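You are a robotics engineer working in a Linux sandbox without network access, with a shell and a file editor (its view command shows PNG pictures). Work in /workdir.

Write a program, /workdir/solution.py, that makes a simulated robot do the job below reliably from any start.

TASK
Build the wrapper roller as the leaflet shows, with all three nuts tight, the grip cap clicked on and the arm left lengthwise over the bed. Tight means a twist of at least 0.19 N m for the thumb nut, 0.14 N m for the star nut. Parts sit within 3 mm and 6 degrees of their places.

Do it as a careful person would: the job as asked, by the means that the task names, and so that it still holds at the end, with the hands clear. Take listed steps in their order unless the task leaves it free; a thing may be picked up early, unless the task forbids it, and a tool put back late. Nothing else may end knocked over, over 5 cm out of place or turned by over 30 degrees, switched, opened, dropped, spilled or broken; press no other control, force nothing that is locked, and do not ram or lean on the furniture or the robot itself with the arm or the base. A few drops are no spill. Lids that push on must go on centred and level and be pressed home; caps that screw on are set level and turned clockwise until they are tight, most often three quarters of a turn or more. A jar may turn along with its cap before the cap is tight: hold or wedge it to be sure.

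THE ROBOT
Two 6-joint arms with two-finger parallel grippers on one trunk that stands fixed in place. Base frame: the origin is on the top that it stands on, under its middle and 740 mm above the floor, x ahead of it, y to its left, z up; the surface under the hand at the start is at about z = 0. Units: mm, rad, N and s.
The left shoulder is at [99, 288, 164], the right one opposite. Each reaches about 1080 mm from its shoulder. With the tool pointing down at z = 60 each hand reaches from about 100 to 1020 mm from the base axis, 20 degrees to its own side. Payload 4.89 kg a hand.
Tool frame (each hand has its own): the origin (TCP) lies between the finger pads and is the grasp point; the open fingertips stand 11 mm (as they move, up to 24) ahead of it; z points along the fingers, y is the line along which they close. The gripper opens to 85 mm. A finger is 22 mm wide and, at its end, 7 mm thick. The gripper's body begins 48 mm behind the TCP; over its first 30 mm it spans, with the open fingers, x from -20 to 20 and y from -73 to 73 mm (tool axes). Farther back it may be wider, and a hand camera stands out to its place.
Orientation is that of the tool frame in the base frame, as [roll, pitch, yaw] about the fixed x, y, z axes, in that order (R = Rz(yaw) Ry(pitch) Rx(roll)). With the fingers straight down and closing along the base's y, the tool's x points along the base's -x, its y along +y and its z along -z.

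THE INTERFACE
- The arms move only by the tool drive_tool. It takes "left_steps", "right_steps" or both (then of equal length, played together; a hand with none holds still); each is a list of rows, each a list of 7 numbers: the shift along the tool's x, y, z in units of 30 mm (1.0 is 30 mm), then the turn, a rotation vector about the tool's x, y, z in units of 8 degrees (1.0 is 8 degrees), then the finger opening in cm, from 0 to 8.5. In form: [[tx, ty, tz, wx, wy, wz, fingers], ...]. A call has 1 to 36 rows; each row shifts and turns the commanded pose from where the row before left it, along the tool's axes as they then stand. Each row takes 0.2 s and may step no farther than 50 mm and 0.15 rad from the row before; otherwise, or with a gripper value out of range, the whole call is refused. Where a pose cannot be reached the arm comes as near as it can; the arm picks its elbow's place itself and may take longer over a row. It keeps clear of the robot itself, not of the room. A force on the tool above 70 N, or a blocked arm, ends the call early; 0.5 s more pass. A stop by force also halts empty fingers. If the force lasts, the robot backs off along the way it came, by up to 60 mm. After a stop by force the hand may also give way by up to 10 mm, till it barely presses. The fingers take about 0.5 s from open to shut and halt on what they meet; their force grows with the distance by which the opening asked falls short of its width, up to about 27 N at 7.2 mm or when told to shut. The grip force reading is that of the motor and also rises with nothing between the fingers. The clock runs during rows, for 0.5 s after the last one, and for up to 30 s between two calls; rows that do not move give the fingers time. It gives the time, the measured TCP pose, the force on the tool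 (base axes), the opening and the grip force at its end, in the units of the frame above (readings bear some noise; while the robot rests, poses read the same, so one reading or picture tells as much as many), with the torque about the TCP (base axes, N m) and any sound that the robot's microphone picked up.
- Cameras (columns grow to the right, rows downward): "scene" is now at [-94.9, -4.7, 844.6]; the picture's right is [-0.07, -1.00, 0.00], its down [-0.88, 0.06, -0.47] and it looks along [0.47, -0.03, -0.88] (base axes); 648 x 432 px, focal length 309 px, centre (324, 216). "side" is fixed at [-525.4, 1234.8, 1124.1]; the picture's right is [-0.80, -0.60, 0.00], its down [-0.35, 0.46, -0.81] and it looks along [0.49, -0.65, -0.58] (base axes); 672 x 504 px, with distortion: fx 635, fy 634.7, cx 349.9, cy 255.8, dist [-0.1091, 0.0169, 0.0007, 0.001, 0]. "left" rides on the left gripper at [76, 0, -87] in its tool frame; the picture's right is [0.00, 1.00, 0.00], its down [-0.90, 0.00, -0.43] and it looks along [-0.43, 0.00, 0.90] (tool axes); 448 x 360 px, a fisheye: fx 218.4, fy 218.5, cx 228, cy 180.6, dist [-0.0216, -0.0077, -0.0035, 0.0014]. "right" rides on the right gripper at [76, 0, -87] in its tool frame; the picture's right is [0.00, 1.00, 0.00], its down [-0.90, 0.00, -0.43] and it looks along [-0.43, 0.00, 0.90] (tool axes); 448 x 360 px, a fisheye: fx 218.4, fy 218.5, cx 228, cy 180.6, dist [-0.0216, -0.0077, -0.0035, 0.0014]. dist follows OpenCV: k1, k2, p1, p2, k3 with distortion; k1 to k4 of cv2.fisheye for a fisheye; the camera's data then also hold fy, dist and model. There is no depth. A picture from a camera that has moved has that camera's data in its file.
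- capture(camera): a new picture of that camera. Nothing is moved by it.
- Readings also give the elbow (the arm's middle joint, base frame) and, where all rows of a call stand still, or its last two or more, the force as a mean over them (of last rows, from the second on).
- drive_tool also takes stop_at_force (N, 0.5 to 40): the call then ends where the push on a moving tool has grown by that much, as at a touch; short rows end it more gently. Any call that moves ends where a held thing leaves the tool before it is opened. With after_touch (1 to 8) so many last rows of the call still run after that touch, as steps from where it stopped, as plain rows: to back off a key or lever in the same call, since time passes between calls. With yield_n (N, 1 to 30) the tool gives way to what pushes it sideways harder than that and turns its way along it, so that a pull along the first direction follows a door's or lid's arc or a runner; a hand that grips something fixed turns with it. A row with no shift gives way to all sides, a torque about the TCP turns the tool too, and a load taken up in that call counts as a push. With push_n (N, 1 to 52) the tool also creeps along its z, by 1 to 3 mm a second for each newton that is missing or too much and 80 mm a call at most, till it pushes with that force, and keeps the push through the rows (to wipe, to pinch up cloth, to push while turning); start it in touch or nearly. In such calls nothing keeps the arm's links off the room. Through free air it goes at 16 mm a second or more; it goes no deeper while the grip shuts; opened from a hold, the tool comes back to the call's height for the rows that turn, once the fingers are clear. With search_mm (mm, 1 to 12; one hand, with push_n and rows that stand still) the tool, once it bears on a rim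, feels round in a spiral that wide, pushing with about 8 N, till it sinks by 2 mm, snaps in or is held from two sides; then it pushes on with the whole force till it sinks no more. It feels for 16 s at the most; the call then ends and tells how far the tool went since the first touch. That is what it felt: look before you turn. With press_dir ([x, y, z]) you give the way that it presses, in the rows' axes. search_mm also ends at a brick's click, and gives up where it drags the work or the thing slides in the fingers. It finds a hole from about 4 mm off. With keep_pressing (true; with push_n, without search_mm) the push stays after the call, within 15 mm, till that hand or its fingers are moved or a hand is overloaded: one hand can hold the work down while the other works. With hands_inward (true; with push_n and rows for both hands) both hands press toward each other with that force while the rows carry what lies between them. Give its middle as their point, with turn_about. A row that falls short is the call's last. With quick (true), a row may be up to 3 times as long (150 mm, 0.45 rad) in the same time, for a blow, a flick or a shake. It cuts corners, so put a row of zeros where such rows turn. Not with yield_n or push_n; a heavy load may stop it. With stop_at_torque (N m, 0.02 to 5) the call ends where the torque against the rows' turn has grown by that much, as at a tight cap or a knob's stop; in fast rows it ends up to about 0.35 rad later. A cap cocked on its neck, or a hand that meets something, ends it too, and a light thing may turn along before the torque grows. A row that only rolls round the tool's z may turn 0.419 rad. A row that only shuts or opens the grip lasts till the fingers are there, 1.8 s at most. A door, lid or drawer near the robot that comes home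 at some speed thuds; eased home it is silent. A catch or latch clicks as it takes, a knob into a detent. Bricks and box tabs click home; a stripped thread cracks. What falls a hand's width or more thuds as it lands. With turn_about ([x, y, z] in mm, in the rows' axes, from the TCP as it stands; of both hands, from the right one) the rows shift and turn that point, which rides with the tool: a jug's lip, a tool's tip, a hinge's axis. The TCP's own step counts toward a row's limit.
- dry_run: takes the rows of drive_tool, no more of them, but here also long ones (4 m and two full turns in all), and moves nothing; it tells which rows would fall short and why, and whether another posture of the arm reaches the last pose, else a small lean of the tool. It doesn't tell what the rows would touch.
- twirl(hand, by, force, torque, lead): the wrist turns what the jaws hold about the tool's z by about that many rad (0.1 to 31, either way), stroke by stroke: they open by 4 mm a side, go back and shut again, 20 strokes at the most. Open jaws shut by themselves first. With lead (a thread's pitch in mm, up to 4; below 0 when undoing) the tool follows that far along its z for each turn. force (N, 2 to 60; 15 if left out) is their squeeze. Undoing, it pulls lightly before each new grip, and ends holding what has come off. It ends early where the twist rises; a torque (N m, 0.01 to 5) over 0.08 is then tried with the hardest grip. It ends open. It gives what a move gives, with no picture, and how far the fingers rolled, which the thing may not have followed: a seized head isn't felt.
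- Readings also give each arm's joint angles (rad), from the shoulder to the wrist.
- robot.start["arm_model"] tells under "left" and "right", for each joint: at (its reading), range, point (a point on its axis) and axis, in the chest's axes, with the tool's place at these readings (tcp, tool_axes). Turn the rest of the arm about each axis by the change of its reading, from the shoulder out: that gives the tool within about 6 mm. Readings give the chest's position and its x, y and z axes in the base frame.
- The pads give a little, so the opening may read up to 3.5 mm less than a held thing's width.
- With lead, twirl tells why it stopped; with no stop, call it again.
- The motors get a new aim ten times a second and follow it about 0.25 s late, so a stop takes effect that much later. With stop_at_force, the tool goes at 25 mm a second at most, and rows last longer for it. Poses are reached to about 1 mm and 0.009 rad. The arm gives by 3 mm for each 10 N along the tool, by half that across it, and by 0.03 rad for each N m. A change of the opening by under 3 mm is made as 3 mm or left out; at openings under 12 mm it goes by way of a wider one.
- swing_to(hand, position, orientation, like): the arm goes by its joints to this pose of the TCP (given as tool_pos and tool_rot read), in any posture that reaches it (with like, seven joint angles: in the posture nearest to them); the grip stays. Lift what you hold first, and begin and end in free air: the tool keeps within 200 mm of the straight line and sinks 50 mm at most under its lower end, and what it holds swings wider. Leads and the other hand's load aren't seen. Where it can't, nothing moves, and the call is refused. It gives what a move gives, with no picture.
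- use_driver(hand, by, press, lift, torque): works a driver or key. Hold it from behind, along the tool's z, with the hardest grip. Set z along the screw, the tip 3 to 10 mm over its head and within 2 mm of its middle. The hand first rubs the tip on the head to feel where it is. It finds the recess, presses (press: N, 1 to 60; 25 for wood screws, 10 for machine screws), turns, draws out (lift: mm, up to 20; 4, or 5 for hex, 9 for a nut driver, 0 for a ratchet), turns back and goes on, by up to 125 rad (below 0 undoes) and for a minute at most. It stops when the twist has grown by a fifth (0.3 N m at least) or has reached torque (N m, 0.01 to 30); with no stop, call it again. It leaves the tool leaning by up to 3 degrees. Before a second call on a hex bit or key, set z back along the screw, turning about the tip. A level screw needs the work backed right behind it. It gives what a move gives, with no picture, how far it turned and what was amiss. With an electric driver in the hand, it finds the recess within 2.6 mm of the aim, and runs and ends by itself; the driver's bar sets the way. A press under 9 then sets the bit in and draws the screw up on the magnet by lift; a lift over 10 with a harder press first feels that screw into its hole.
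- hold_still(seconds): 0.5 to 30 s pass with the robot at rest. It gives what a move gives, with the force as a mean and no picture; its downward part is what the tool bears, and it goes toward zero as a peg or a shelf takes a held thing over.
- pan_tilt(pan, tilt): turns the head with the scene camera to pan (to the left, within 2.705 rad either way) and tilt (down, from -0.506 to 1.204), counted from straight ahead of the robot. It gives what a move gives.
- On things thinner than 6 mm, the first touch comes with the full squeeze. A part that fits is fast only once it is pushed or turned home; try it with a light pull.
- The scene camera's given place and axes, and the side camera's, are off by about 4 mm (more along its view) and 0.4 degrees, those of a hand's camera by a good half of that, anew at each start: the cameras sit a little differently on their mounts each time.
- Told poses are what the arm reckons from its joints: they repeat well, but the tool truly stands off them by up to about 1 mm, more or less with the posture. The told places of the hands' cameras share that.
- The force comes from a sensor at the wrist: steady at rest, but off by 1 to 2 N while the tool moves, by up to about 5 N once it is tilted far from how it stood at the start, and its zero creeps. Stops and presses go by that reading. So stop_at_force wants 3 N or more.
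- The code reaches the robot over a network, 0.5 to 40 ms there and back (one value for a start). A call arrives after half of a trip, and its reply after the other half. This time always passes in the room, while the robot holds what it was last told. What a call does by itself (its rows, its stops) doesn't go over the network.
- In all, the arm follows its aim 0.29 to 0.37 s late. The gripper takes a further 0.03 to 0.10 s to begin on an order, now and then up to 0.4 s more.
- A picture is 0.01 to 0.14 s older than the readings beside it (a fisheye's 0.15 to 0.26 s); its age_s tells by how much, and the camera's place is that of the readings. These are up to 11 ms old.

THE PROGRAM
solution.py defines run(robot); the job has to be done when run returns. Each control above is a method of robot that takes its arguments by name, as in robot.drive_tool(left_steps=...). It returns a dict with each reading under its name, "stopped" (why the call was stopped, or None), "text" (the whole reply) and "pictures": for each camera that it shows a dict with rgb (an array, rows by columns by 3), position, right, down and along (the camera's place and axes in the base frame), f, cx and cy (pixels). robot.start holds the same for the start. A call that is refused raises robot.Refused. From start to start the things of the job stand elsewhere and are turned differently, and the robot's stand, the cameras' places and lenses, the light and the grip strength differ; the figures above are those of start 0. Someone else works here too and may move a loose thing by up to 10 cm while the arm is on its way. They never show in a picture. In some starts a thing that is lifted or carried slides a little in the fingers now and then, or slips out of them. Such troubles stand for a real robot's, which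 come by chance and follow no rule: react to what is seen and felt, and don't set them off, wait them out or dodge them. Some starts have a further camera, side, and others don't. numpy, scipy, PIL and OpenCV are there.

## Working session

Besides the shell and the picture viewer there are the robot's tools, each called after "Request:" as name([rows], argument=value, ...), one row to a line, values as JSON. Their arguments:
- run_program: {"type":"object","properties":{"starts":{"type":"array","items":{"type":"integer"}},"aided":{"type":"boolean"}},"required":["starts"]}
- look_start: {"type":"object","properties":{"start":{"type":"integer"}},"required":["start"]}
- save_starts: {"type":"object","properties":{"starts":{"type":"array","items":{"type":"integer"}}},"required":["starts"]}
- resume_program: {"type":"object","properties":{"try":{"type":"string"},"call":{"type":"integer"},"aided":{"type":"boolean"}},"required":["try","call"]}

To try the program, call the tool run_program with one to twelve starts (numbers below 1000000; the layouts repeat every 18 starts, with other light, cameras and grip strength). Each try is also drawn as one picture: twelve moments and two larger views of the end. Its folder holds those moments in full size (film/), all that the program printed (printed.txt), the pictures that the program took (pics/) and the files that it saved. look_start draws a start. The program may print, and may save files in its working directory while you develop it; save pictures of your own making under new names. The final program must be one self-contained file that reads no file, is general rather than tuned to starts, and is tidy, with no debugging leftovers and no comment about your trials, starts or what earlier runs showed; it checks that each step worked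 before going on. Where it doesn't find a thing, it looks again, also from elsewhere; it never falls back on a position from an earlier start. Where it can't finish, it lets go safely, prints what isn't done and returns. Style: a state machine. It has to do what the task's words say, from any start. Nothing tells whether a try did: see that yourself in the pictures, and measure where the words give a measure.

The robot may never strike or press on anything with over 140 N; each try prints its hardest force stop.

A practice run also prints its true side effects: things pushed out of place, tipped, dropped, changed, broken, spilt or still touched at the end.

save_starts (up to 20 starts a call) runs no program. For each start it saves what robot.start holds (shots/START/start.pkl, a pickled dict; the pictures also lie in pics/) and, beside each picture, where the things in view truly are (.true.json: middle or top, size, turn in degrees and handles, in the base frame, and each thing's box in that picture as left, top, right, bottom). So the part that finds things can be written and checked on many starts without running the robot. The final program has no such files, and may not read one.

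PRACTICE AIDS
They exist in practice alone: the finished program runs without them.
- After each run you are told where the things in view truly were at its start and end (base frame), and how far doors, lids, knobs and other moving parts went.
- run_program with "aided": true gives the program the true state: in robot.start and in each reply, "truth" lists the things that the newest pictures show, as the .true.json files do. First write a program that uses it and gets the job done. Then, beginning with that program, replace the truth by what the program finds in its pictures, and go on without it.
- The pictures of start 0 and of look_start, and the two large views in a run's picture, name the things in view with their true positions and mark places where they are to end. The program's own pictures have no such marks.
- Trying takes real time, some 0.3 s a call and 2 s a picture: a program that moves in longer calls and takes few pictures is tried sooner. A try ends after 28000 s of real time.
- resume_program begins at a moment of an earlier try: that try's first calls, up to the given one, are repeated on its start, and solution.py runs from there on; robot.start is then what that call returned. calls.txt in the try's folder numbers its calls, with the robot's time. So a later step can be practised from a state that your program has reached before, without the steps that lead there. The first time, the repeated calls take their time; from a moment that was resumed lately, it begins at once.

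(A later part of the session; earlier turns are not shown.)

```bash
cd /workdir && cat src/c_vision.py
```

```text
# ---------------------------------------------------------------------------------------------
# Pictures
# ---------------------------------------------------------------------------------------------

MOUNT = np.array([[0, -0.9026, -0.4305, 76], [1, 0, 0, 0], [0, -0.4305, 0.9026, -87], [0, 0, 0, 1]])
FULL_OPENING = 85.0
GLARE = 0.4                        # pixels by which a burnt-out patch grows over its true edge


def fingertip(opening):
    """How far the fingertips stand ahead of the TCP."""
    return float(np.interp(opening, [0, 14, 24, 32, 40, 50, 60, 70, 85],
                           [24.4, 24.3, 23.9, 23.4, 22.4, 20.9, 18.7, 16.1, 11.0]))


def gripper_outline(opening):
    """What the gripper may hide from its own camera, in the tool frame."""
    tip, gap = fingertip(opening), opening / 2
    solids = [Box((-38, 38), (-38, 38), (-140, -60)), Box((-20, 20), (-45, 45), (-70, -48))]
    for side in (-1, 1):
        solids += [Box((-12.5, 12.5), (side * (gap - 1), side * (gap + 10)), (tip - 40, tip + 1.5)),
                   Box((-21, 21), (side * (gap - 1), side * (gap + 33)), (-70, tip - 34))]
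    return Shape(*solids)


class View:
    """A picture of a hand's fisheye camera. `error` is how the camera sits off MOUNT."""

    def __init__(self, picture, tool, opening, error):
        self.picture, self.tool = picture, tool
        self.rgb = picture["rgb"].astype(np.float32)
        self.gripper = gripper_outline(opening).at(tool)
        self.hidden = Shape()
        self.focal = np.array([picture["f"], picture["fy"]])
        self.centre = np.array([picture["cx"], picture["cy"]])
        self.correct(error)

    def correct(self, error):
        self.pose = self.tool @ MOUNT @ error
        self.eye = self.pose[:3, 3]
        self.cache = {}

    def behind(self, shape):
        """The same view, in which a shape hides what lies behind it."""
        view = copy.copy(self)
        view.hidden = self.hidden + shape
        return view

    def project(self, points):
        local = (points - self.eye) @ self.pose[:3, :3]
        off = np.hypot(local[..., 0], local[..., 1]) + 1e-9
        angle = np.arctan2(off, local[..., 2])
        angle = angle * np.polyval(np.r_[self.picture["dist"][::-1], 1], angle * angle)
        return self.centre + self.focal * local[..., :2] * (angle / off)[..., None]

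    def slopes(self, points):
        """How pixels move as points move: n x 2 x 3."""
        here = self.project(points)
        return np.stack([(self.project(points + 0.1 * way) - here) / 0.1 for way in np.eye(3)], -1)

    def shows(self, points):
        pixels = self.project(points)
        inside = np.linalg.norm(pixels - self.centre, axis=1) < 212
        inside &= (pixels[:, 1] > 4) & (pixels[:, 1] < 330)
        return inside & ~(self.gripper + self.hidden).hides(points, self.eye)

    def sample(self, pixels, image=None, blend=cv2.INTER_LINEAR):
        pixels = pixels.astype(np.float32)
        return cv2.remap(self.rgb if image is None else image, pixels[..., 0], pixels[..., 1], blend)

    def edge_field(self):
        if "edges" not in self.cache:
            self.cache["edges"] = cv2.GaussianBlur(edge_field(self.rgb), (0, 0), 0.7)
        return self.cache["edges"]

    def busy(self, ignored):
        """Two layers: how thickly edges lie around each pixel, and whether the pixel counts at all."""
        edges = cv2.GaussianBlur(np.linalg.norm(self.edge_field(), axis=2), (0, 0), 2.5)
        counts = np.zeros(edges.shape, np.float32)
        cv2.circle(counts, self.centre.astype(int), 212, 1, -1)
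        for frame, solids in (self.gripper + ignored).groups:
            for solid in solids:
                corners = self.project(Shape(solid).at(frame).points(20))
                cv2.fillConvexPoly(counts, cv2.convexHull(corners.astype(np.int32)), 0)
        counts = cv2.erode(counts, np.ones((7, 7)))
        return np.dstack([np.clip((edges - 0.05) / 0.15, 0, 1) * counts, counts])

    def over_table(self, points):
        """The log of the colours at some points over the table's colour."""
        return np.log(self.sample(self.project(points)[None])[0] + 10) - table_plan(self)[3]

    def plan(self, grid):
        """The picture laid on a grid of points, and which of them it shows."""
        shown = self.shows(grid[::3, ::3].reshape(-1, 3)).reshape(grid[::3, ::3].shape[:2])
        shown = cv2.erode(shown.astype(np.uint8), np.ones((3, 3), np.uint8))
        shown = cv2.resize(shown, grid.shape[1::-1], interpolation=cv2.INTER_NEAREST)
        return self.sample(self.project(grid)), shown > 0


def edge_field(rgb):
    """Edge normals as doubled angles; the length tends to 1 on a clear edge."""
    smooth = cv2.GaussianBlur(rgb, (0, 0), 0.7)
    gx = cv2.Sobel(smooth, cv2.CV_32F, 1, 0, scale=1 / 8)
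    gy = cv2.Sobel(smooth, cv2.CV_32F, 0, 1, scale=1 / 8)
    xx, xy, yy = (gx * gx).sum(2), (gx * gy).sum(2), (gy * gy).sum(2)
    return np.dstack([xx - yy, 2 * xy]) / (xx + yy + 60)[..., None]


def level_grid(xs, ys, z):
    return np.stack(np.meshgrid(xs, ys, [z], indexing="ij"), -1)[:, :, 0].astype(float)


# ---------------------------------------------------------------------------------------------
# Laying a shape on pictures
# ---------------------------------------------------------------------------------------------

@dataclass
class Fit:
    pose: np.ndarray
    quality: float                 # the share of the outline that lies on an edge of the pictures
    seen: float                    # the share of the outline that the best picture shows


def outline(view, shape, pose, region=None, density=1.0):
    """The edges of a shape that a view shows: points, directions, edge numbers, share shown."""
    placed = shape.at(pose)
    middle = pose[:3, 3] if region is None else region[0]
    step = 1.8 * np.linalg.norm(view.eye - middle) / view.focal[0] / density
    points, ways, numbers = placed.edges(view.eye, step)
    keep = np.ones(len(points), bool)
    if region is not None:
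        keep = np.linalg.norm(points[:, :2] - middle[:2], axis=1) < region[1]
    keep[keep] = ~placed.hides(points[keep], view.eye)
    facing = max(1, keep.sum())
    keep[keep] = view.shows(points[keep])
    return points[keep], ways[keep], numbers[keep], keep.sum() / facing


def across(slopes, ways):
    """Normals of edges in the picture, and how far each edge is from being seen end on."""
    along = np.einsum("nij,nj->ni", slopes, ways)
    length = np.linalg.norm(along, axis=1) + 1e-9
    broad = np.clip(2.5 * length / np.linalg.norm(slopes, axis=(1, 2)), 0, 1)
    return np.c_[along[:, 1], -along[:, 0]] / length[:, None], broad


def nearest_edges(view, pixels, normals, numbers, reach):
    """For each point, how far along its normal the picture's edge lies, and its contrast."""
    offsets = np.arange(-reach - 1, reach + 1.01, 0.25)
    strips = view.sample(pixels[:, None] + offsets[:, None] * normals[:, None], blend=cv2.INTER_CUBIC)
    slope = 4 * gaussian_filter1d(strips, 2.0, axis=1, order=1)
    joined = (numbers[1:] == numbers[:-1])[:, None, None]
    slope = (2 * slope + np.r_[np.where(joined, slope[1:], slope[:-1]), slope[-1:]]
             + np.r_[slope[:1], np.where(joined, slope[:-1], slope[1:])]) / 4
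    size = np.linalg.norm(slope, axis=2)
    peaks = np.zeros(size.shape, bool)
    peaks[:, 4:-4] = (size[:, 4:-4] >= size[:, 3:-5]) & (size[:, 4:-4] > size[:, 5:-3])
    best = np.clip((size * peaks * np.exp(-0.5 * (offsets / reach) ** 2)).argmax(1), 1, len(offsets) - 2)
    rows = np.arange(len(best))
    before, top, after = (size[rows, best + k] for k in (-1, 0, 1))
    between = np.clip(0.5 * (before - after) / (before - 2 * top + after - 1e-6), -1, 1)
    burnt = [np.clip((strips[rows, np.clip(best + k, 0, len(offsets) - 1)] - 240) / 12, 0, 1).mean(1) for k in (-7, 7)]
    return offsets[best] + 0.25 * between + GLARE * (burnt[1] - burnt[0]), top * peaks[rows, best]


def rough_fit(views, shape, guess, span, yaws=(0.0,), region=None, about=None):
    """The best of a grid of level shifts within `span` and of turns about the vertical."""
    about = guess[:3, 3] if about is None else about
    pixel = min(np.linalg.norm(view.eye - (region or [about])[0]) / view.focal[0] for view in views)
    steps = np.linspace(-span, span, 2 * min(int(span / pixel) + 1, 16) + 1)
    moves = np.stack(np.meshgrid(steps, steps), -1).reshape(-1, 2)
    best = (-np.inf, guess)
    for yaw in yaws:
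        pose = shift(*about) @ turn(z=yaw) @ shift(*-about) @ guess
        total, count = np.zeros(len(moves)), 8.0
        for view in views:
            points, ways, _, _ = outline(view, shape, pose, region, density=0.6)
            if len(points) < 5:
                continue
            slopes = view.slopes(points)
            normals, broad = across(slopes, ways)
            doubled = np.c_[normals[:, 0] ** 2 - normals[:, 1] ** 2, 2 * normals[:, 0] * normals[:, 1]]
            pixels = view.project(points) + np.einsum("nij,mj->mni", slopes[:, :, :2], moves)
            total += np.einsum("mnk,nk->m", view.sample(pixels, view.edge_field()), doubled * broad[:, None])
            count += broad.sum()
        if total.max() / count > best[0]:
            best = (total.max() / count, shift(*moves[total.argmax()]) @ pose)
    return best[1], best[0]


def twist_columns(gradient, points, frame):
    """How residuals change as the points shift along and turn about the axes of a frame."""
    local = gradient @ frame[:3, :3]
    return np.c_[local, np.cross(apply(inverse(frame), points), local)]


def twist(six):
    return shift(*six[:3]) @ turn(*six[3:])


def fine_fit(views, shape, guess, doubt, frame=None, region=None, mount=None, reaches=(3, 2, 1.5, 1.2)):
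    """Refines a pose by least squares. `doubt` bounds the three shifts and three turns, along the
    axes of `frame`. With `mount`, the error of the views' camera, that is refined and given too."""
    frame = guess if frame is None else frame
    doubt = np.r_[doubt, [3, 3, 3, 0.01, 0.01, 0.01] if mount is not None else []]
    prior = 1 / np.maximum(doubt, 1e-6) ** 2
    moved, pose = np.zeros(len(doubt)), guess
    for reach in reaches:
        rows, misses, weights, contrasts, seen = [], [], [], [], 0.0
        for view in views:
            points, ways, numbers, share = outline(view, shape, pose, region)
            if len(points) < 5:
                continue
            seen = max(seen, share)
            slopes = view.slopes(points)
            normals, broad = across(slopes, ways)
            miss, contrast = nearest_edges(view, view.project(points), normals, numbers, reach)
            gradient = np.einsum("ni,nij->nj", normals, slopes)
            columns = [twist_columns(gradient, points, frame @ shift(*moved[:3]))]
            if mount is not None:
                columns.append(-twist_columns(gradient, points, view.pose))
            rows.append(np.hstack(columns))
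            misses.append(miss)
            contrasts.append(contrast)
            weights.append(broad)
        if not rows:
            return Fit(guess, 0.0, 0.0) if mount is None else (Fit(guess, 0.0, 0.0), mount)
        rows, misses, contrasts, broad = map(np.concatenate, (rows, misses, contrasts, weights))
        change = np.zeros(len(doubt))
        for _ in range(10):
            rest = misses - rows @ change
            weight = broad * np.clip((contrasts - 4) / 16, 0, 1) / (1 + (rest / (0.1 + 0.2 * reach)) ** 2)
            change = np.linalg.solve(rows.T @ (rows * weight[:, None]) + np.diag(prior),
                                     rows.T @ (weight * misses) - prior * moved)
        moved += change
        pose = frame @ twist(moved[:6]) @ inverse(frame) @ guess
        if mount is not None:
            for view in views:
                view.correct(mount @ twist(moved[6:]))
    on_edge = np.clip((contrasts - 3) / 6, 0, 1) * np.exp(-0.5 * (rest / 0.6) ** 2)
    fit = Fit(pose, float((on_edge * broad).sum() / (broad.sum() + 4)), seen)
    return fit if mount is None else (fit, mount @ twist(moved[6:]))


# ---------------------------------------------------------------------------------------------
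# Finding things
# ---------------------------------------------------------------------------------------------

PLAN_STEP = 1.5


def colour_masks(ratio):
    """Sorts pixels by their colour; `ratio` is the log of a pixel over the table's colour."""
    light = ratio.mean(-1)
    warm, gold = ratio[..., 0] - ratio[..., 1], ratio[..., 1] - ratio[..., 2]
    plain = np.hypot(warm, gold) < 0.16
    return {"red": (warm > 0.33) & (gold < 0.35 * warm),
            "brown": (warm > 0.15) & (gold > 0.08) & (gold > 0.3 * warm) & (gold < 1.7 * warm),
            "yellow": (gold > 0.1) & (warm > -0.1) & (gold > 1.3 * warm),
            "green": (warm < -0.2) & (gold > 0.05),
            "blue": (warm < -0.15) & (gold < -0.2),
            "dark": (light < -0.2) & plain,
            "bright": (light > 0.17) & plain,
            "grey": np.hypot(warm, gold) < 0.22,
            "table": (light > -0.45) & (light < 0.3) & plain}


def table_plan(view):
    """The table as the view shows it: a grid of points, which of them show, and their colour
    over that of the bare table around them."""
    if "plan" not in view.cache:
        span = min(0.95 * view.eye[2] + 40, 400)
        ahead = view.eye[:2] + 0.5 * view.eye[2] * view.pose[:2, 2]
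        steps = np.arange(-span, span, PLAN_STEP)
        grid = level_grid(ahead[0] + steps, ahead[1] + steps, 10.0)
        image, shown = view.plan(grid)
        logs = np.log(cv2.GaussianBlur(image, (0, 0), 0.7) + 10)
        table = table_colour(logs[shown][::7])
        ratio = logs - table
        bare = shown & (np.ptp(ratio, axis=2) < 0.08) & (abs(ratio.mean(2)) < 0.4)
        light = np.clip(np.where(bare, ratio.mean(2), 0) * 200 + 128, 0, 255).astype(np.uint8)
        around = cv2.resize(cv2.medianBlur(light[::3, ::3].copy(), 19), light.shape[::-1])
        view.cache["plan"] = grid, shown, ratio - ((around - 128.0) / 200)[..., None], table
    return view.cache["plan"]


def table_colour(logs):
    """The most common of the dull, rather dark colours."""
    dull = logs[(np.ptp(logs, axis=1) < 0.3) & (logs.mean(1) < math.log(205))]
    if len(dull) < 20:
        return np.median(logs, 0)
    counts, bins = np.histogram(dull.mean(1), 40, (3, 5.6))
    light = bins[gaussian_filter1d(counts.astype(float), 1.5).argmax()]
    return np.median(dull[abs(dull.mean(1) - light) < 0.25], 0)


def blobs(view, colour):
    """Patches of a colour on the table: middle, heading, length and width of each."""
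    if colour not in view.cache:
        grid, shown, ratio, _ = table_plan(view)
        masks = colour_masks(ratio)
        found = []
        dark, bright = masks["dark"], masks["bright"]
        for mask in (dark, bright, dark | bright) if colour == "grey" else (masks[colour],):
            mask = cv2.morphologyEx((mask & shown).astype(np.uint8), cv2.MORPH_CLOSE, np.ones((3, 3), np.uint8))
            for contour in cv2.findContours(mask, cv2.RETR_EXTERNAL, cv2.CHAIN_APPROX_SIMPLE)[0]:
                if cv2.contourArea(contour) * PLAN_STEP ** 2 < 90:
                    continue
                corners = grid[contour[:, 0, 1], contour[:, 0, 0], :2].astype(np.float32)
                middle, (length, width), angle = cv2.minAreaRect(corners)
                if width > length:
                    length, width, angle = width, length, angle + 90
                found.append((np.r_[middle, 10.0], angle * DEG, length, width))
        view.cache[colour] = found
    return view.cache[colour]


def guesses(view, kind, rest):
    """Poses, with turns to try, at which patches in a view could be a part that lies in `rest`."""
    hull = apply(rest, kind.hull)
    size, middle = np.ptp(hull, axis=0), apply(rest, kind.middle())
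    longest, shortest = max(size[:2]), min(size[:2])
    level = min(middle[2], 40.0)
    for point, heading, length, width in blobs(view, kind.colour):
        slant = np.hypot(*(point - view.eye)[:2]) / view.eye[2]
        smear = size[2] * slant * 1.3 + 14
        if not (0.6 * longest < length < 1.25 * longest + smear and 0.3 * shortest < width < 1.25 * shortest + smear):
            continue
        point = view.eye + (point - view.eye) * (view.eye[2] - level) / (view.eye[2] - point[2])
        if kind.fold == 0 and abs(rest[2, 2]) > 0.9:
            headings, yaws = [0.0], [0.0]
        elif longest > 2 * shortest:
            heading -= 90 * DEG * (size[1] > size[0])
            headings = [heading] if kind.fold == 2 else [heading, heading + math.pi]
            yaws = np.arange(-3, 4) * 4 / longest
        else:
            fold = kind.fold if abs(rest[2, 2]) > 0.9 else 1
            headings, yaws = [0.0], np.arange(0, 360 / fold, 10) * DEG
        for yaw in headings:
            yield place(*point[:2], yaw=yaw) @ shift(-middle[0], -middle[1]) @ rest, yaws, 7 + longest / 10


def colour_share(view, kind, pose):
    """How much of what the view shows of a part at this pose has the part's colour."""
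    low, high = kind.hull.min(0), kind.hull.max(0)
    inner = low + (high - low) * np.random.default_rng(0).random((600, 3))
    inner = apply(pose, inner[kind.shape.distance(inner) < -1.2])
    inner = inner[view.shows(inner)]
    return float(colour_masks(view.over_table(inner))[kind.colour].mean()) if len(inner) else 0.0


def bare_share(view, kind, pose):
    """How much of the ground right around a part at this pose looks like the bare table."""
    hull = apply(pose, kind.hull)
    out = (hull - hull.mean(0)) * [1, 1, 0]
    around = hull * [1, 1, 0] + 14 * out / (np.linalg.norm(out, axis=1, keepdims=True) + 1e-6)
    around = around[view.shows(around) & ~kind.shape.at(pose).hides(around, view.eye)]
    return float(colour_masks(view.over_table(around))["table"].mean()) if len(around) else 0.0


@dataclass(eq=False)
class Part:
    kind: Kind
    pose: np.ndarray
    score: float = 1.0             # how sure it is that this is such a part

    def middle(self):
        return apply(self.pose, self.kind.middle())

    def shape(self):
        return self.kind.shape.at(self.pose)

    def near(self, other):
        """Whether the two take up the same room."""
        return min(self.shape().distance(other.middle()[None])[0], other.shape().distance(self.middle()[None])[0],
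                   np.linalg.norm(self.middle() - other.middle()) - 12) < 8


def refit(view, part, span, yaws=(0.0,)):
    """Finds a part that rests on its support within `span` of where it is thought to be."""
    pose, score = rough_fit([view], part.kind.shape, part.pose, span, yaws, about=part.middle())
    if score < 0.2:
        return Part(part.kind, pose, 0.0)
    fit = fine_fit([view], part.kind.shape, pose, [3, 3, 0.02, 0, 0, 0.1], shift(*apply(pose, part.kind.middle())))
    colour = colour_share(view, part.kind, fit.pose)
    return Part(part.kind, fit.pose, fit.quality * (0.4 + 0.6 * colour) * min(1.0, 0.5 + fit.seen))


def sightings(view, kind, rests, wanted):
    """What one view shows on the table that could be parts of a kind."""
    found = []
    for rest in rests:
        for guess, yaws, span in guesses(view, kind, rest):
            if wanted(Part(kind, guess)):
                found.append(refit(view, Part(kind, guess), span, yaws))
                found[-1].score *= 0.65 + 0.35 * min(1.0, 1.5 * bare_share(view, kind, found[-1].pose))
    return distinct([part for part in found if part.score > 0.3])


def distinct(parts):
    """The best of each group of parts that take up the same room, the best first."""
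    kept = []
    for part in sorted(parts, key=lambda part: -part.score):
        if not any(part.near(other) for other in kept):
            kept.append(part)
    return kept


def find_parts(views, kind, rests, wanted=lambda part: True):
    """What could be parts of a kind, the best first. It counts for a part if two views show it."""
    seen = [part for view in views for part in sightings(view, kind, rests, wanted)]
    found = []
    for part in distinct(seen):
        scores = sorted(other.score for other in seen if np.linalg.norm(other.middle() - part.middle()) < 10)
        second = scores[-2] if len(scores) > 1 else 0.3
        found.append(Part(kind, part.pose, 0.7 * part.score + 0.3 * second))
    return sorted(found, key=lambda part: -part.score)


def find_plate(views):
    """The middle and heading of the bed's plate: the rectangle that all views agree on."""
    step = 2.5
    grid = level_grid(np.arange(0, 800, step), np.arange(-700, 700, step), BED_TOP)
    total, count = np.zeros(grid.shape[:2] + (2,), np.float32), np.full(grid.shape[:2], 0.7, np.float32)
    for view in views:
        image, shown = view.plan(grid)
        shown &= np.linalg.norm(grid[..., :2] - view.eye[:2], axis=2) < 1.1 * view.eye[2]
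        total += edge_field(image) * shown[..., None]
        count += shown
    edges = cv2.GaussianBlur(total / count[..., None], (0, 0), 1.0)
    rim = Box((-BED_LENGTH / 2, BED_LENGTH / 2), (-BED_WIDTH / 2, BED_WIDTH / 2), (0, 0))
    points, ways, _ = Shape(rim).edges(np.zeros(3), step)
    points, ways = points[ways[:, 2] == 0], ways[ways[:, 2] == 0]
    weights = np.where(ways[:, 0] == 0, 2.0, 1.0)
    half, best = int(BED_LENGTH / step * 0.56), (-np.inf, None)
    for yaw in np.arange(0, 180, 1.5) * DEG:
        cells = tuple((np.round(apply(turn(z=yaw), points)[:, :2] / step).astype(int) + half).T)
        doubled = 2 * (np.arctan2(ways[:, 1], ways[:, 0]) + yaw)
        score = 0
        for layer, value in enumerate((np.cos(doubled), -np.sin(doubled))):
            kernel = np.zeros((2 * half + 1,) * 2, np.float32)
            np.add.at(kernel, cells, value * weights / weights.sum())
            score = score + cv2.filter2D(edges[..., layer], -1, kernel, borderType=cv2.BORDER_CONSTANT)
        if score.max() > best[0]:
            best = (score.max(), place(*grid[np.unravel_index(score.argmax(), score.shape)][:2], yaw=yaw))
    return best[1], best[0]


def find_bed(views):
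    """The bed's pose; the end of the plate that has the pivot stud is told by trying both."""
    plate, score = find_plate(views)
    ends = []
    for yaw in (0, math.pi):
        pose = plate @ turn(z=yaw) @ shift(PIVOT_INSET - BED_LENGTH / 2)
        pose = fine_fit(views, PLATE, pose, [4, 4, 0.1, 0, 0, 0.03], reaches=(4, 3, 2)).pose
        near = sorted(views, key=lambda view: apart(view.pose, pose))[:6]
        stud = np.mean(sorted(rough_fit([view], PIVOT, pose, 5)[1] for view in near)[-3:])
        ends.append((stud, pose))
    (other, _), (stud, pose) = sorted(ends, key=lambda end: end[0])
    return pose if score > 0.35 and stud > other + 0.1 else None


def find_leaflet(views, bed):
    """Where the leaflet stands: the pose at which its sheet is busy with print, and its surroundings are not."""
    upright = LEAFLET.groups[0][0]
    sheet = apply(upright, [(0, y, z) for y in np.linspace(-203, 203, 11) for z in (6, 40, 80, 130)])
    around = apply(upright, [(0, y, z) for y in (-230, 230) for z in (10, 40, 70, 100)])
    around = np.vstack([around, [(-20, y, 0) for y in np.linspace(-190, 190, 9)]])
    signs = np.r_[np.full(len(sheet), 1 / len(sheet)), np.full(len(around), -0.5 / len(around))]
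    places = level_grid(np.arange(300, 800, 10), np.arange(-500, 500, 10), 0).reshape(-1, 1, 3)
    layers = [view.busy(PLATE.at(bed)) for view in views]
    best = (0.4, None)
    for yaw in np.arange(-12, 13, 4) * DEG:
        points = places + apply(turn(z=yaw), np.vstack([sheet, around]))
        busy, counts = sum(view.sample(view.project(points), layer) for view, layer in zip(views, layers)).T
        scores = signs @ (busy / (counts + 0.3))
        if scores.max() > best[0]:
            best = (scores.max(), place(*places[scores.argmax(), 0], yaw=yaw))
    if best[1] is None:
        return None
    near = sorted(views, key=lambda view: apart(view.pose, best[1]))[:6]
    return rough_fit(near, LEAFLET, shift(15) @ best[1], 32, np.arange(-7, 8) * DEG)[0]


def find_mount(views, part):
    """How a camera sits off its told place, and a part's pose, from views of it from all round."""
    if len(views) < 4:
        raise Setback("too few places could be reached to calibrate a camera")
    region = (part.pose[:3, 3], 170.0)
    for view in views:
        view.correct(np.eye(4))
    seen = [refit(view, part, 12, np.arange(-3, 4) * DEG).pose for view in views]
    rows = np.vstack([np.c_[np.eye(2), -view.pose[:2, :3]] for view in views] + [np.eye(5)[2:] / 4])
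    places = np.r_[np.concatenate([apply(pose, (FORKS[0], 0, 0))[:2] for pose in seen]), 0, 0, 0]
    solved = np.linalg.lstsq(rows, places, rcond=None)[0]
    mount = shift(*solved[2:])
    pose = place(*solved[:2], part.pose[2, 3], yaw_of(sum(seen))) @ shift(-FORKS[0])
    for view in views:
        view.correct(mount)
    fit, mount = fine_fit(views, part.kind.shape, pose, [3, 3, 1, 0.01, 0.01, 0.03], region=region, mount=mount,
                          reaches=(4, 3, 2, 1.5, 1.2, 1.2))
    if fit.quality < 0.45:
        raise Setback("the swing arm did not show well enough to calibrate a camera")
    return mount, fit.pose
```

```bash
cd /workdir && cat src/d_motion.py
```

```text
# ---------------------------------------------------------------------------------------------
# The arms
# ---------------------------------------------------------------------------------------------

DOWN = np.diag([-1.0, 1.0, -1.0, 1.0])      # fingers down, closing along y, camera toward -x
UPPER_ARM, FOREARM, WRIST_LINK, WRIST_OFFSET, TOOL_LENGTH = 425.0, 392.0, 100.0, 134.0, 242.0
WRIST_RANGE, PAD = 172 * DEG, 11.0
STIFFNESS = 3.2                             # N for each mm that the arm gives along the tool
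SENSOR_LEVER = 0.11                         # m from the force sensor to the TCP
MOST_ROWS, ROW_SHIFT, ROW_TURN, ROW_ROLL = 36, 42.0, 0.135, 0.4


def rod(start, end, radius, margin=0.0):
    """Balls (x, y, z, radius) that fill a rod."""
    count = int(np.linalg.norm(np.subtract(end, start)) / radius) + 2
    return np.c_[np.linspace(start, end, count), np.full(count, radius + margin)]


def moved_balls(pose, balls):
    return np.c_[apply(pose, balls[:, :3]), balls[:, 3]]


@functools.lru_cache(maxsize=None)
def gripper_balls(opening):
    """The gripper with its camera in the tool frame, with the gap that each piece should keep."""
    tip, gap, swing = fingertip(opening), opening / 2, 0.8 * (1 - opening / FULL_OPENING) - 0.13
    knuckle = np.array([0, 30.6 + 31.8 * math.cos(swing), 31.8 * math.sin(swing) - 83.5])
    rods = [rod((0, -22, -69), (0, 22, -69), 21, 2), rod((0, 0, -108), (0, 0, -150), 39, 5),
            rod((45, 0, -102), (78, 0, -96), 27, 5)]
    for x, y in itertools.product((-1, 1), repeat=2):
        mirror, elbow = np.array([x, y, 1]), np.array([7, gap + 25, tip - 51])
        pieces = [rod((7, gap + 3.8, tip - 4), (7, gap + 3.8, tip - 36), 3.8),
                  [(PAD, gap, tip, 0), (PAD, gap + 7.5, tip, 0)],
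                  rod((6, gap + 7, tip - 32), elbow, 6.5, 1.5), rod(elbow, knuckle + [7, 0, 0], 6.5, 2),
                  rod((14, 13, -77), (14, gap + 8, tip - 44.5), 6, 1.5)]
        rods.append(np.vstack(pieces) * np.r_[mirror, 1])
    return np.vstack(rods)


def line(start, goal):
    """The straight way between two poses, as a function from 0..1 to poses."""
    way, about = goal[:3, 3] - start[:3, 3], rotation_of(inverse(start) @ goal)
    return lambda t: shift(*t * way) @ start @ turn(*t * about)


def backed(pose, height):
    """The tool drawn back along its own axis until it has risen by `height`."""
    return pose @ shift(z=height / pose[2, 2])


def rows_needed(leg):
    poses = [leg(t) for t in np.linspace(0, 1, 9)]
    steps = [inverse(a) @ b for a, b in zip(poses, poses[1:])]
    return 8 * max(max(np.linalg.norm(step[:3, 3]) / ROW_SHIFT, np.linalg.norm(rotation_of(step)) / ROW_TURN)
                   for step in steps)


def eased(leg, speed=1.0):
    """Poses along a leg, one for each row, that start and end gently."""
    needed = rows_needed(leg)
    for count in itertools.count(1):
        ramp = np.minimum(np.arange(count), np.arange(count)[::-1])
        sizes = np.minimum(speed, 0.18 + 0.3 * ramp)
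        if sizes.sum() >= needed:
            return [leg(t) for t in np.cumsum(sizes) / sizes.sum()]


def rows_between(poses, opening):
    steps = [inverse(a) @ b for a, b in zip(poses, poses[1:])]
    return [np.r_[step[:3, 3] / 30, rotation_of(step) / (8 * DEG), opening / 10].tolist() for step in steps]


class Hand:
    """One arm with its gripper and camera."""

    def __init__(self, robot, side):
        self.robot, self.side = robot, side
        self.outward = 1 if side == "left" else -1
        self.shoulder = np.add(robot.start["chest position"], robot.start["arm_model"][side]["point"][0])
        self.mount = np.eye(4)                 # how the camera sits off its told place
        self.opening = FULL_OPENING            # as asked; `width` is as read
        self.heard = False                     # whether something has snapped home
        self.read(robot.start)

    def read(self, reply):
        self.pose = shift(*reply[f"{self.side}_tool_pos"])
        self.pose[:3, :3] = Rotation.from_euler("xyz", reply[f"{self.side}_tool_rot"]).as_matrix()
        self.heard |= any(word in str(reply.get("heard")) for word in ("snap", "click"))
        self.width = reply[f"{self.side}_gripper_width"]
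        force = np.array(reply[f"{self.side}_ft_force"])
        self.force = np.array(reply.get(f"{self.side}_mean force", force))
        self.torque = reply[f"{self.side}_torque"] + np.cross(SENSOR_LEVER * self.pose[:3, 2], force - self.force)
        return reply

    # Where the arm can be

    def posture(self, pose):
        """The arm's heading, the wrist's reach along it, and the wrist's three turns."""
        x, y, _ = apply(pose, (0, 0, -TOOL_LENGTH)) - self.shoulder
        reach = math.sqrt(max(x * x + y * y - WRIST_OFFSET ** 2, 0.0))
        heading = wrap(math.atan2(y, x) + self.outward * math.atan2(WRIST_OFFSET, reach))
        wrist = turn(z=-heading) @ pose @ DOWN
        return (heading, reach, math.atan2(wrist[0, 2], wrist[2, 2]), -math.asin(np.clip(wrist[1, 2], -1, 1)),
                math.atan2(wrist[1, 0], wrist[1, 1]))

    def links(self, pose):
        """Balls around the links next to the shoulder and next to the wrist; None if out of reach."""
        heading, reach, pitch, _, roll = self.posture(pose)
        wrist = np.array([reach, -self.outward * WRIST_OFFSET, pose[2, 3] - TOOL_LENGTH * pose[2, 2] - self.shoulder[2]])
        joint = wrist - WRIST_LINK * np.array([math.cos(pitch), 0, -math.sin(pitch)])
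        span = math.hypot(joint[0], joint[2])
        if reach < 95 or not 123 < span < UPPER_ARM + FOREARM - 25 or abs(roll) > WRIST_RANGE or abs(heading) > 2.9:
            return None
        rise = math.atan2(joint[2], joint[0]) + math.acos(
            (UPPER_ARM ** 2 + span ** 2 - FOREARM ** 2) / (2 * UPPER_ARM * span))
        elbow, aside = UPPER_ARM * np.array([math.cos(rise), 0, math.sin(rise)]), wrist * [0, 1, 0]
        frame = place(*self.shoulder, heading)
        inner = [rod((0, 0, -150), (0, 0, 0), 62), rod((0, 0, 0), aside, 58), rod(aside, aside + elbow, 45)]
        outer = [rod(elbow, joint - aside, 45, 15), rod(joint - aside, joint, 48, 15), rod(joint, wrist, 48, 15),
                 rod(wrist, apply(inverse(frame) @ pose, (0, 0, -170)), 45, 10)]
        return moved_balls(frame, np.vstack(inner)), moved_balls(frame, np.vstack(outer))

    def body(self, pose):
        """The room that the whole arm takes up."""
        gripper = moved_balls(pose, rod((0, 0, -40), (0, 0, -130), 85))
        return Shape(Balls(np.vstack([gripper, *(self.links(pose) or ())])))

    def rest(self, heading):
        """A pose high up and out of the other arm's way."""
        out = shift(380, -self.outward * WRIST_OFFSET, 350)
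        return place(*self.shoulder[:2], yaw=self.outward * heading) @ out @ DOWN

    def gaps(self, poses, opening, room, load=None):
        """For each pose the gaps between the pieces of the arm, or of its load, and everything else."""
        tool = gripper_balls(round(opening))
        if load is not None:
            tool = np.vstack([tool, np.c_[load, np.zeros(len(load))]])
        balls, own = [], []
        for pose in poses:
            links = self.links(pose)
            if links is None:
                balls.append(np.zeros((1, 4)))
                own.append(np.array([-1e3]))
                continue
            inner, outer = links
            ends = moved_balls(pose, tool)
            balls.append(np.vstack([ends, outer]))
            to_inner = Balls(inner).distance(ends[:, :3]) - ends[:, 3]
            own.append(np.r_[to_inner, np.full(len(outer), np.inf)])
        joined = np.vstack(balls)
        gaps = np.minimum(room.distance(joined[:, :3]) - joined[:, 3], np.concatenate(own))
        return np.split(gaps, np.cumsum([len(some) for some in balls])[:-1])

    def arc(self, start, goal, bend):
        """The way round the shoulder between two poses, drawn in by `bend`; a load stays level."""
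        a, b = np.array(self.posture(start)), np.array(self.posture(goal))
        spin = b[0] + b[4] - a[0] - a[4]
        rest = rotation_of(inverse(turn(z=spin) @ start) @ goal)
        chord = (a[1] + b[1]) / 2 * (1 - math.cos((b[0] - a[0]) / 2))

        def at(t):
            heading, reach = (a + t * (b - a))[:2]
            reach = max(reach - 4 * t * (1 - t) * (0 if bend is None else chord + bend), min(a[1], b[1], 220))
            pose = turn(z=t * spin) @ start @ turn(*t * rest)
            wrist = apply(place(*self.shoulder, heading), (reach, -self.outward * WRIST_OFFSET, 0))
            pose[:2, 3] = wrist[:2] + TOOL_LENGTH * pose[:2, 2]
            pose[2, 3] += t * (goal[2, 3] - start[2, 3])
            return pose
        return at

    def route(self, start, goal, opening, room, load=None):
        """The lowest clear way between two poses: up from the one, over, and down to the other."""
        tool = gripper_balls(round(opening))[:, :3] if load is None else load

        def least_gaps(poses):
            return np.array([gaps.min() for gaps in self.gaps(poses, opening, room, load)])

        for height in (60,) * bool(apart(start, goal) < 30) + (90, 140, 200, 290):
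            ends, wanted = [], 12.0
            for pose in (start, goal):
                rise = max(0.0, height - apply(pose, tool)[:, 2].min())
                choices = [raised(pose, rise), backed(pose, rise)]
                gaps = np.minimum(least_gaps(choices), 14.0)
                ends.append(choices[gaps.argmax()])
                wanted = min(wanted, gaps.max() - 2)
            for bend in (0, None, 90) * bool(wanted > -12):
                leg = self.arc(*ends, bend)
                if least_gaps([leg(t) for t in np.linspace(0, 1, int(2 * rows_needed(leg)) + 3)]).min() > wanted:
                    return [line(start, ends[0]), leg, line(ends[1], goal)]
        return None

    def can_follow(self, legs):
        """Asks the robot whether the arm can go along these legs from where it stands."""
        counts = np.array([rows_needed(leg) for leg in legs]) + 0.01
        counts = np.ceil(counts * min(0.5, (MOST_ROWS - len(legs)) / counts.sum())).astype(int)
        poses = [leg(t) for leg, count in zip(legs, counts) for t in np.linspace(0, 1, count + 1)[1:]]
        try:
            reply = self.robot.dry_run(**{f"{self.side}_steps": rows_between([self.pose] + poses, self.opening)})
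        except self.robot.Refused:
            return False
        return "every row is in reach" in reply["text"]

    # Moves

    def drive(self, poses, settle=2, **options):
        """Takes the tool through poses, a row for each. Returns the last reply."""
        poses = [self.pose] + poses
        rows = rows_between(poses + poses[-1:] * settle, self.opening)
        for first in range(0, len(rows), MOST_ROWS):
            reply = self.read(self.robot.drive_tool(**{f"{self.side}_steps": rows[first:first + MOST_ROWS]}, **options))
            if reply["stopped"]:
                break
        return reply

    def follow(self, legs, speed=1.0):
        poses = [pose for leg in legs if rows_needed(leg) > 0.02 for pose in eased(leg, speed)]
        if poses:
            reply = self.drive(poses)
            if reply["stopped"] or np.linalg.norm(poses[-1][:3, 3] - self.pose[:3, 3]) > 8:
                raise Setback(f"the {self.side} arm did not get there ({reply['stopped']})")

    def move(self, goal, speed=1.0):
        self.follow([line(self.pose, goal)], speed)

    def travel(self, goal, room, load=None, speed=1.0):
        legs = self.route(self.pose, goal, max(self.opening, self.width), room, load)
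        if legs is None:
            raise Setback(f"the {self.side} arm has no clear way")
        self.follow(legs, speed)

    def try_travel(self, goal, room):
        """Goes to a pose if the arm can get there. Returns whether it did."""
        legs = self.route(self.pose, goal, self.opening, room)
        if not (legs and self.can_follow(legs)):
            return False
        self.follow(legs)
        return True

    def feel(self, way, force, step=2.0, lead_in=()):
        """Shifts the tool in short steps. Returns whether it stopped at a touch. It does not turn
        the tool, because the wrist follows small turns poorly and the tool would stray."""
        start = lead_in[-1] if lead_in else np.zeros(3)
        ways = np.linspace(start, way, max(1, round(np.linalg.norm(way - start) / step)) + 1)[1:]
        poses = [shift(*part) @ self.pose for part in (*lead_in, *ways)]
        return bool(self.drive(poses, 3, stop_at_force=force)["stopped"])

    def lower(self, way, force, rise=0.0):
        """Rises if told to, makes the level part of a shift, and feels its way straight down."""
        over = np.r_[way[:2], rise]
        return self.feel(way, force, lead_in=[over * (0, 0, 1)] * bool(rise) + [over] * 2)

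    def screw(self, angle, pitch, torque, step):
        """Turns the tool clockwise down a thread. Returns the angle turned, and whether the twist stopped it."""
        start, roll = self.pose, self.posture(self.pose)[4]
        turns = np.linspace(0, angle, math.ceil(angle / step) + 1)[1:]
        reply = self.drive([start @ shift(z=pitch * a / (2 * math.pi)) @ turn(z=a) for a in turns], 3,
                           stop_at_torque=torque)
        return roll - self.posture(self.pose)[4], bool(reply["stopped"])

    def regrip(self, opening, back, point):
        """Opens, rolls back by an angle, brings the TCP to a point and shuts again."""
        count = math.ceil(abs(back) / ROW_ROLL)
        rows = [[0] * 6 + [opening / 10]] + [[0] * 5 + [-back / count / (8 * DEG), opening / 10] for _ in range(count)]
        self.opening = opening
        self.read(self.robot.drive_tool(**{f"{self.side}_steps": rows + rows[:1] * 2}))
        there = shift(*point - self.pose[:3, 3]) @ self.pose
        rows = rows_between([self.pose, there, there], opening) + [[0] * 7] * 4
        self.opening = 0.0
        self.read(self.robot.drive_tool(**{f"{self.side}_steps": rows}))

    def set_fingers(self, opening):
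        self.opening = min(opening, FULL_OPENING)
        self.drive([], settle=3)

    def look(self):
        return View(self.robot.capture(camera=self.side)["pictures"][self.side], self.pose, self.width, self.mount)
```

```bash
cd /workdir && cat src/e_plan.py
```

```text
# ---------------------------------------------------------------------------------------------
# The leaflet's steps, and how each part is held
# ---------------------------------------------------------------------------------------------

@dataclass(eq=False)
class Step:
    name: str
    kind: Kind
    on_arm: bool                   # whether `seat` is in the swing arm's frame or in the bed's
    seat: np.ndarray
    entry: float                   # the height over its seat at which the part meets what guides it
    leeway: float = 3.5            # a touch at most this high over the seat is taken for the seat
    torque: float = 0.0            # N m, at which a nut counts as tight
    pitch: float = 0.0
    push: float = 0.0              # N at the most, for a push fit
    releases: tuple = ((0, 0),)    # tilts about the part's x, each with the gap it leaves over the seat
    aside: bool = False            # whether the part is only put down, to be taken anew


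def leaflet_steps():
    def on_bed(name, kind, z, **more):
        return Step(name, KINDS[kind], False, shift(z=z), PIVOT_TOP - z, **more)

    def on_arm(name, kind, x, y, z, top, **more):
        return Step(name, KINDS[kind], True, shift(x, y, z), top - z, **more)

    forks = list(zip(("inner", "outer"), FORKS))
    return [on_bed("lower pivot collar", "collar", BED_TOP),
            on_bed("swing arm", "swing arm", BED_TOP + 8),
            on_bed("upper pivot collar", "collar", BED_TOP + 8 + HUB_TOP),
            on_bed("star nut", "star nut", PIVOT_SHOULDER + 0.3, torque=0.14, pitch=1.25),
            *[on_arm(f"{end} bearing block", "bearing block", x, 0, POCKET_FLOOR, FORK_TOP, leeway=1.8)
              for end, x in forks],
            on_arm("wiper", "wiper", MIDDLE, BAR_Y, BAR_TOP, WIPER_PIN_TOP),
            on_arm("drum", "drum", MIDDLE, 0, POCKET_FLOOR + 9.1, FORK_TOP + 4.5,
                   releases=((52, 8.5), (35, 18), (20, 24.5), (0, 35))),
            *[on_arm(f"{end} cover", "cover", x, 0, FORK_TOP, STUD_TOP) for end, x in forks],
            *[on_arm(f"{end} thumb nut", "thumb nut", x, PIN_Y, FORK_TOP + 10, STUD_TOP, torque=0.19, pitch=1.0)
              for end, x in forks],
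            on_arm("handle collar", "collar", POST, 0, HANDLE_FOOT, POST_TOP),
            on_arm("grip", "grip", POST, 0, HANDLE_FOOT + 8, POST_TOP),
            on_arm("grip cap", "cap", POST, 0, POST_SHOULDER + 1, POST_TOP, push=52)]


@dataclass
class Hold:
    """The pads close along the part's y, turned by `across`, and may lean about that line."""
    width: float
    floor: float                   # how far down the part the pads reach
    leans: tuple = (0, 15, -15, 25, -25, 35, -35)
    spot: tuple = (0, 0)
    across: float = 0.0
    spare: float = 16.0            # how much wider the fingers stand on their way down

    @property
    def wide(self):
        return min(FULL_OPENING, self.width + self.spare)

    @property
    def shut(self):
        """Fingers that shut from far apart on nothing would reach down to the table."""
        return self.width - 12 if self.width > 40 else 0.0

    def corner(self, lean):
        """Where the pads' lowest corner lies: toward the side of the lean, and above the part's origin."""
        return PAD * max(0.0, 1 - abs(lean) / (40 * DEG)), self.floor

    def tool(self, lean):
        """The tool's pose in the part's frame."""
        side, (aside, height) = math.copysign(1, lean), self.corner(lean)
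        return (place(*self.spot, height, self.across) @ shift(side * aside) @ turn(y=lean) @ DOWN
                @ shift(side * PAD, 0, -fingertip(self.width)))


class PocketHold(Hold):
    """For a bearing block: a corner of the pads dips between the posts of the fork."""

    def corner(self, lean):
        return 11.7 * math.cos(2 * lean), self.floor - 11.7 * abs(math.sin(2 * lean))


HOLDS = {"collar": Hold(32, 1.8),
         "swing arm": Hold(13.6, 2.5, (0,), (167, BAR_Y), spare=11),
         "star nut": Hold(31.5, 5),
         "bearing block": PocketHold(14, 27.8, (32, 40, -32), across=90 * DEG),
         "wiper": Hold(14, 8),
         "drum": Hold(38.6, -6, (0,)),
         "cover": Hold(64, 1.8),
         "thumb nut": Hold(26.5, 5),
         "grip": Hold(32, 48),
         "cap": Hold(24, 3.5)}
STROKE, PLAY = 120 * DEG, 0.6
LOOK_BACK, HOVER = 60.0, 32.0      # how far the hand stays back to look at a part, and at its seat


def alike_yaws(kind):
    return np.arange(0, 360, 360 / (kind.fold or 24)) * DEG


# ---------------------------------------------------------------------------------------------
# What is known of the bench
# ---------------------------------------------------------------------------------------------

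TABLE = Shape(Box((-2e3, 2e3), (-2e3, 2e3), (-100, 0)))
MAST = Shape(Cylinder(50, (0, 90)), Box((-100, 60), (-45, 45), (80, 120)), Cylinder(25, (0, 900)))


class Bench:
    def __init__(self):
        self.bed = self.arm = self.leaflet = None      # poses; `arm` once it is on the pivot
        self.loose = []                                # parts on the table
        self.fitted = []                               # steps that are done
        self.idle = Shape()                            # the arm that waits

    def all_loose(self, kind):
        return [part for part in self.loose if part.kind is kind]

    def base(self, step):
        return self.arm if step.on_arm else self.bed

    def seat(self, step):
        return self.arm if step.kind is ARM and step in self.fitted else self.base(step) @ step.seat

    def fitted_parts(self, skip=None):
        return sum((step.kind.shape.at(self.seat(step)) for step in self.fitted if step.kind is not skip), Shape())

    def fixtures(self):
        if self.bed is None:
            return MAST
        return MAST + LEAFLET.at(self.leaflet) + (PLATE + PIVOT).at(self.bed) + self.fitted_parts()

    def things(self, without=None):
        return sum((part.shape() for part in self.loose if part is not without), self.fixtures())

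    def room(self, without=None, idle=None):
        """All that the working arm has to keep clear of."""
        return TABLE + self.things(without) + (self.idle if idle is None else idle)

    def free_spot(self, part, hands):
        """A pose for a part on a free spot of the table that is easy to reach."""
        spots = level_grid(np.arange(230, 480, 15), np.arange(-480, 481, 15), 15).reshape(-1, 3)
        free = np.minimum(self.things(part).distance(spots) - np.ptp(part.kind.hull, axis=0)[:2].max() / 2, 75)
        reach = np.minimum(cdist(spots[:, :2], [hand.shoulder[:2] for hand in hands]).min(1), 330)
        spot = spots[(free + 0.5 * reach - 0.05 * np.linalg.norm(spots - part.middle(), axis=1)).argmax()]
        return shift(*spot[:2]) @ part.kind.rests[0]

    def aside(self, part, pose):
        """A step that only puts a part down."""
        return Step(part.kind.name, part.kind, False, inverse(self.bed) @ pose, 0.0, aside=True)

    def find_swing(self, views):
        """Finds the bed and the swing arm on it anew. Returns the angle between them."""
        views = [view.behind(self.fitted_parts(skip=ARM)) for view in views]
        plate = fine_fit([view.behind(ARM.shape.at(self.arm)) for view in views], PLATE, self.bed, [3, 3, 0.1, 0, 0, 0.02])
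        pose, _ = rough_fit(views, ARM.shape, raised(plate.pose, self.arm[2, 3]), 3, np.arange(-30, 31) * 0.6 * DEG)
        arm = fine_fit(views, ARM.shape, pose, [2, 2, 0.002, 0, 0, 0.02])
        if min(plate.quality, arm.quality) < 0.3:
            raise Setback("the swing arm was not seen on the bed")
        self.bed, self.arm = plate.pose, arm.pose
        return yaw_of(inverse(self.bed) @ self.arm)

    def locate(self, view, step):
        """Corrects the pose of what a step's part goes on. Returns whether the picture shows it."""
        view = view.behind(self.fitted_parts(skip=ARM if step.on_arm else None))
        region = (self.seat(step)[:3, 3], 100.0)
        if step.on_arm:
            shape, span, swings = ARM.shape, 4, np.arange(-9, 10) * 0.8 * DEG
        else:
            shape, span, swings = PLATE + PIVOT, 10, np.arange(-2, 3) * DEG
        pose, _ = rough_fit([view], shape, self.base(step), span, swings, region, self.base(step)[:3, 3])
        frame = pose @ step.seat
        fit = fine_fit([view], shape, pose, [3, 3, 0.002, 0, 0, 0.02], frame, (frame[:3, 3], 100.0))
        if fit.quality > 0.35:
            self.arm, self.bed = (fit.pose, self.bed) if step.on_arm else (self.arm, fit.pose)
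        return fit.quality > 0.35


# ---------------------------------------------------------------------------------------------
# Choosing a hand and a grasp
# ---------------------------------------------------------------------------------------------

def ranked(hand, options, opening, room):
    """Those options at whose tool poses the arm is clear of the room, the roomiest first.
    An option is a thing to give back and a list of poses."""
    count = len(options[0][1])
    gaps = hand.gaps([pose for _, poses in options for pose in poses], opening, room)
    costs = []
    for number, (choice, poses) in enumerate(options):
        mine = np.concatenate(gaps[number * count:(number + 1) * count])
        if mine.min() > 0:
            roll = max(abs(hand.posture(pose)[4]) for pose in poses)
            costs.append((np.exp(-mine / 15).mean() + 0.01 * roll ** 2, number))
    return [options[number][0] for _, number in sorted(costs)]


def pick_options(hand, part, grasp, room):
    """The turns of a part about its own axis at which a hand can take it with this grasp."""
    hold = HOLDS[part.kind.name]
    poses = [part.pose @ turn(z=yaw) for yaw in alike_yaws(part.kind)]
    options = [(pose, [backed(pose @ grasp, back) for back in (2.5, LOOK_BACK / 2, LOOK_BACK)]) for pose in poses]
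    return ranked(hand, options, hold.wide, room)


def place_options(hand, step, seat, release, grasp, room):
    """The goals at which a hand with this grasp can bring a step's part to its seat."""
    tilt, gap = release
    options = []
    for yaw in alike_yaws(step.kind):
        goal = shift(z=gap) @ turn(x=tilt * DEG) @ turn(z=yaw)
        tool = seat @ goal @ grasp
        poses = [raised(tool, 0.5), raised(tool, max(0.5, (step.entry - gap) / 2)), hover_pose(tool, step.entry - gap)]
        if step.torque:
            poses += [raised(tool, 0.5) @ turn(z=share * STROKE) for share in np.arange(1, 7) / 6]
        options.append((goal, poses))
    return ranked(hand, options, HOLDS[step.kind.name].width + 4, room)


def hover_pose(tool, entry):
    return backed(raised(tool, max(entry, 0.0)), HOVER)


def next_tap(missed):
    """The likeliest place of a hole, given the places at which a part has met its rim."""
    spots = level_grid(*[np.arange(-4, 4.01, 0.1)] * 2, 0)[..., :2]
    odds = (1 + (spots ** 2).sum(2)) ** -2
    for spot in missed:
        odds *= 1 - 0.9 * np.exp(-(np.linalg.norm(spots - spot, axis=2) / PLAY) ** 4)
    return spots[np.unravel_index(cv2.GaussianBlur(odds, (0, 0), 3).argmax(), odds.shape)]


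def load_points(kind, grasp):
    return apply(inverse(grasp), kind.hull[::len(kind.hull) // 150 + 1])
```

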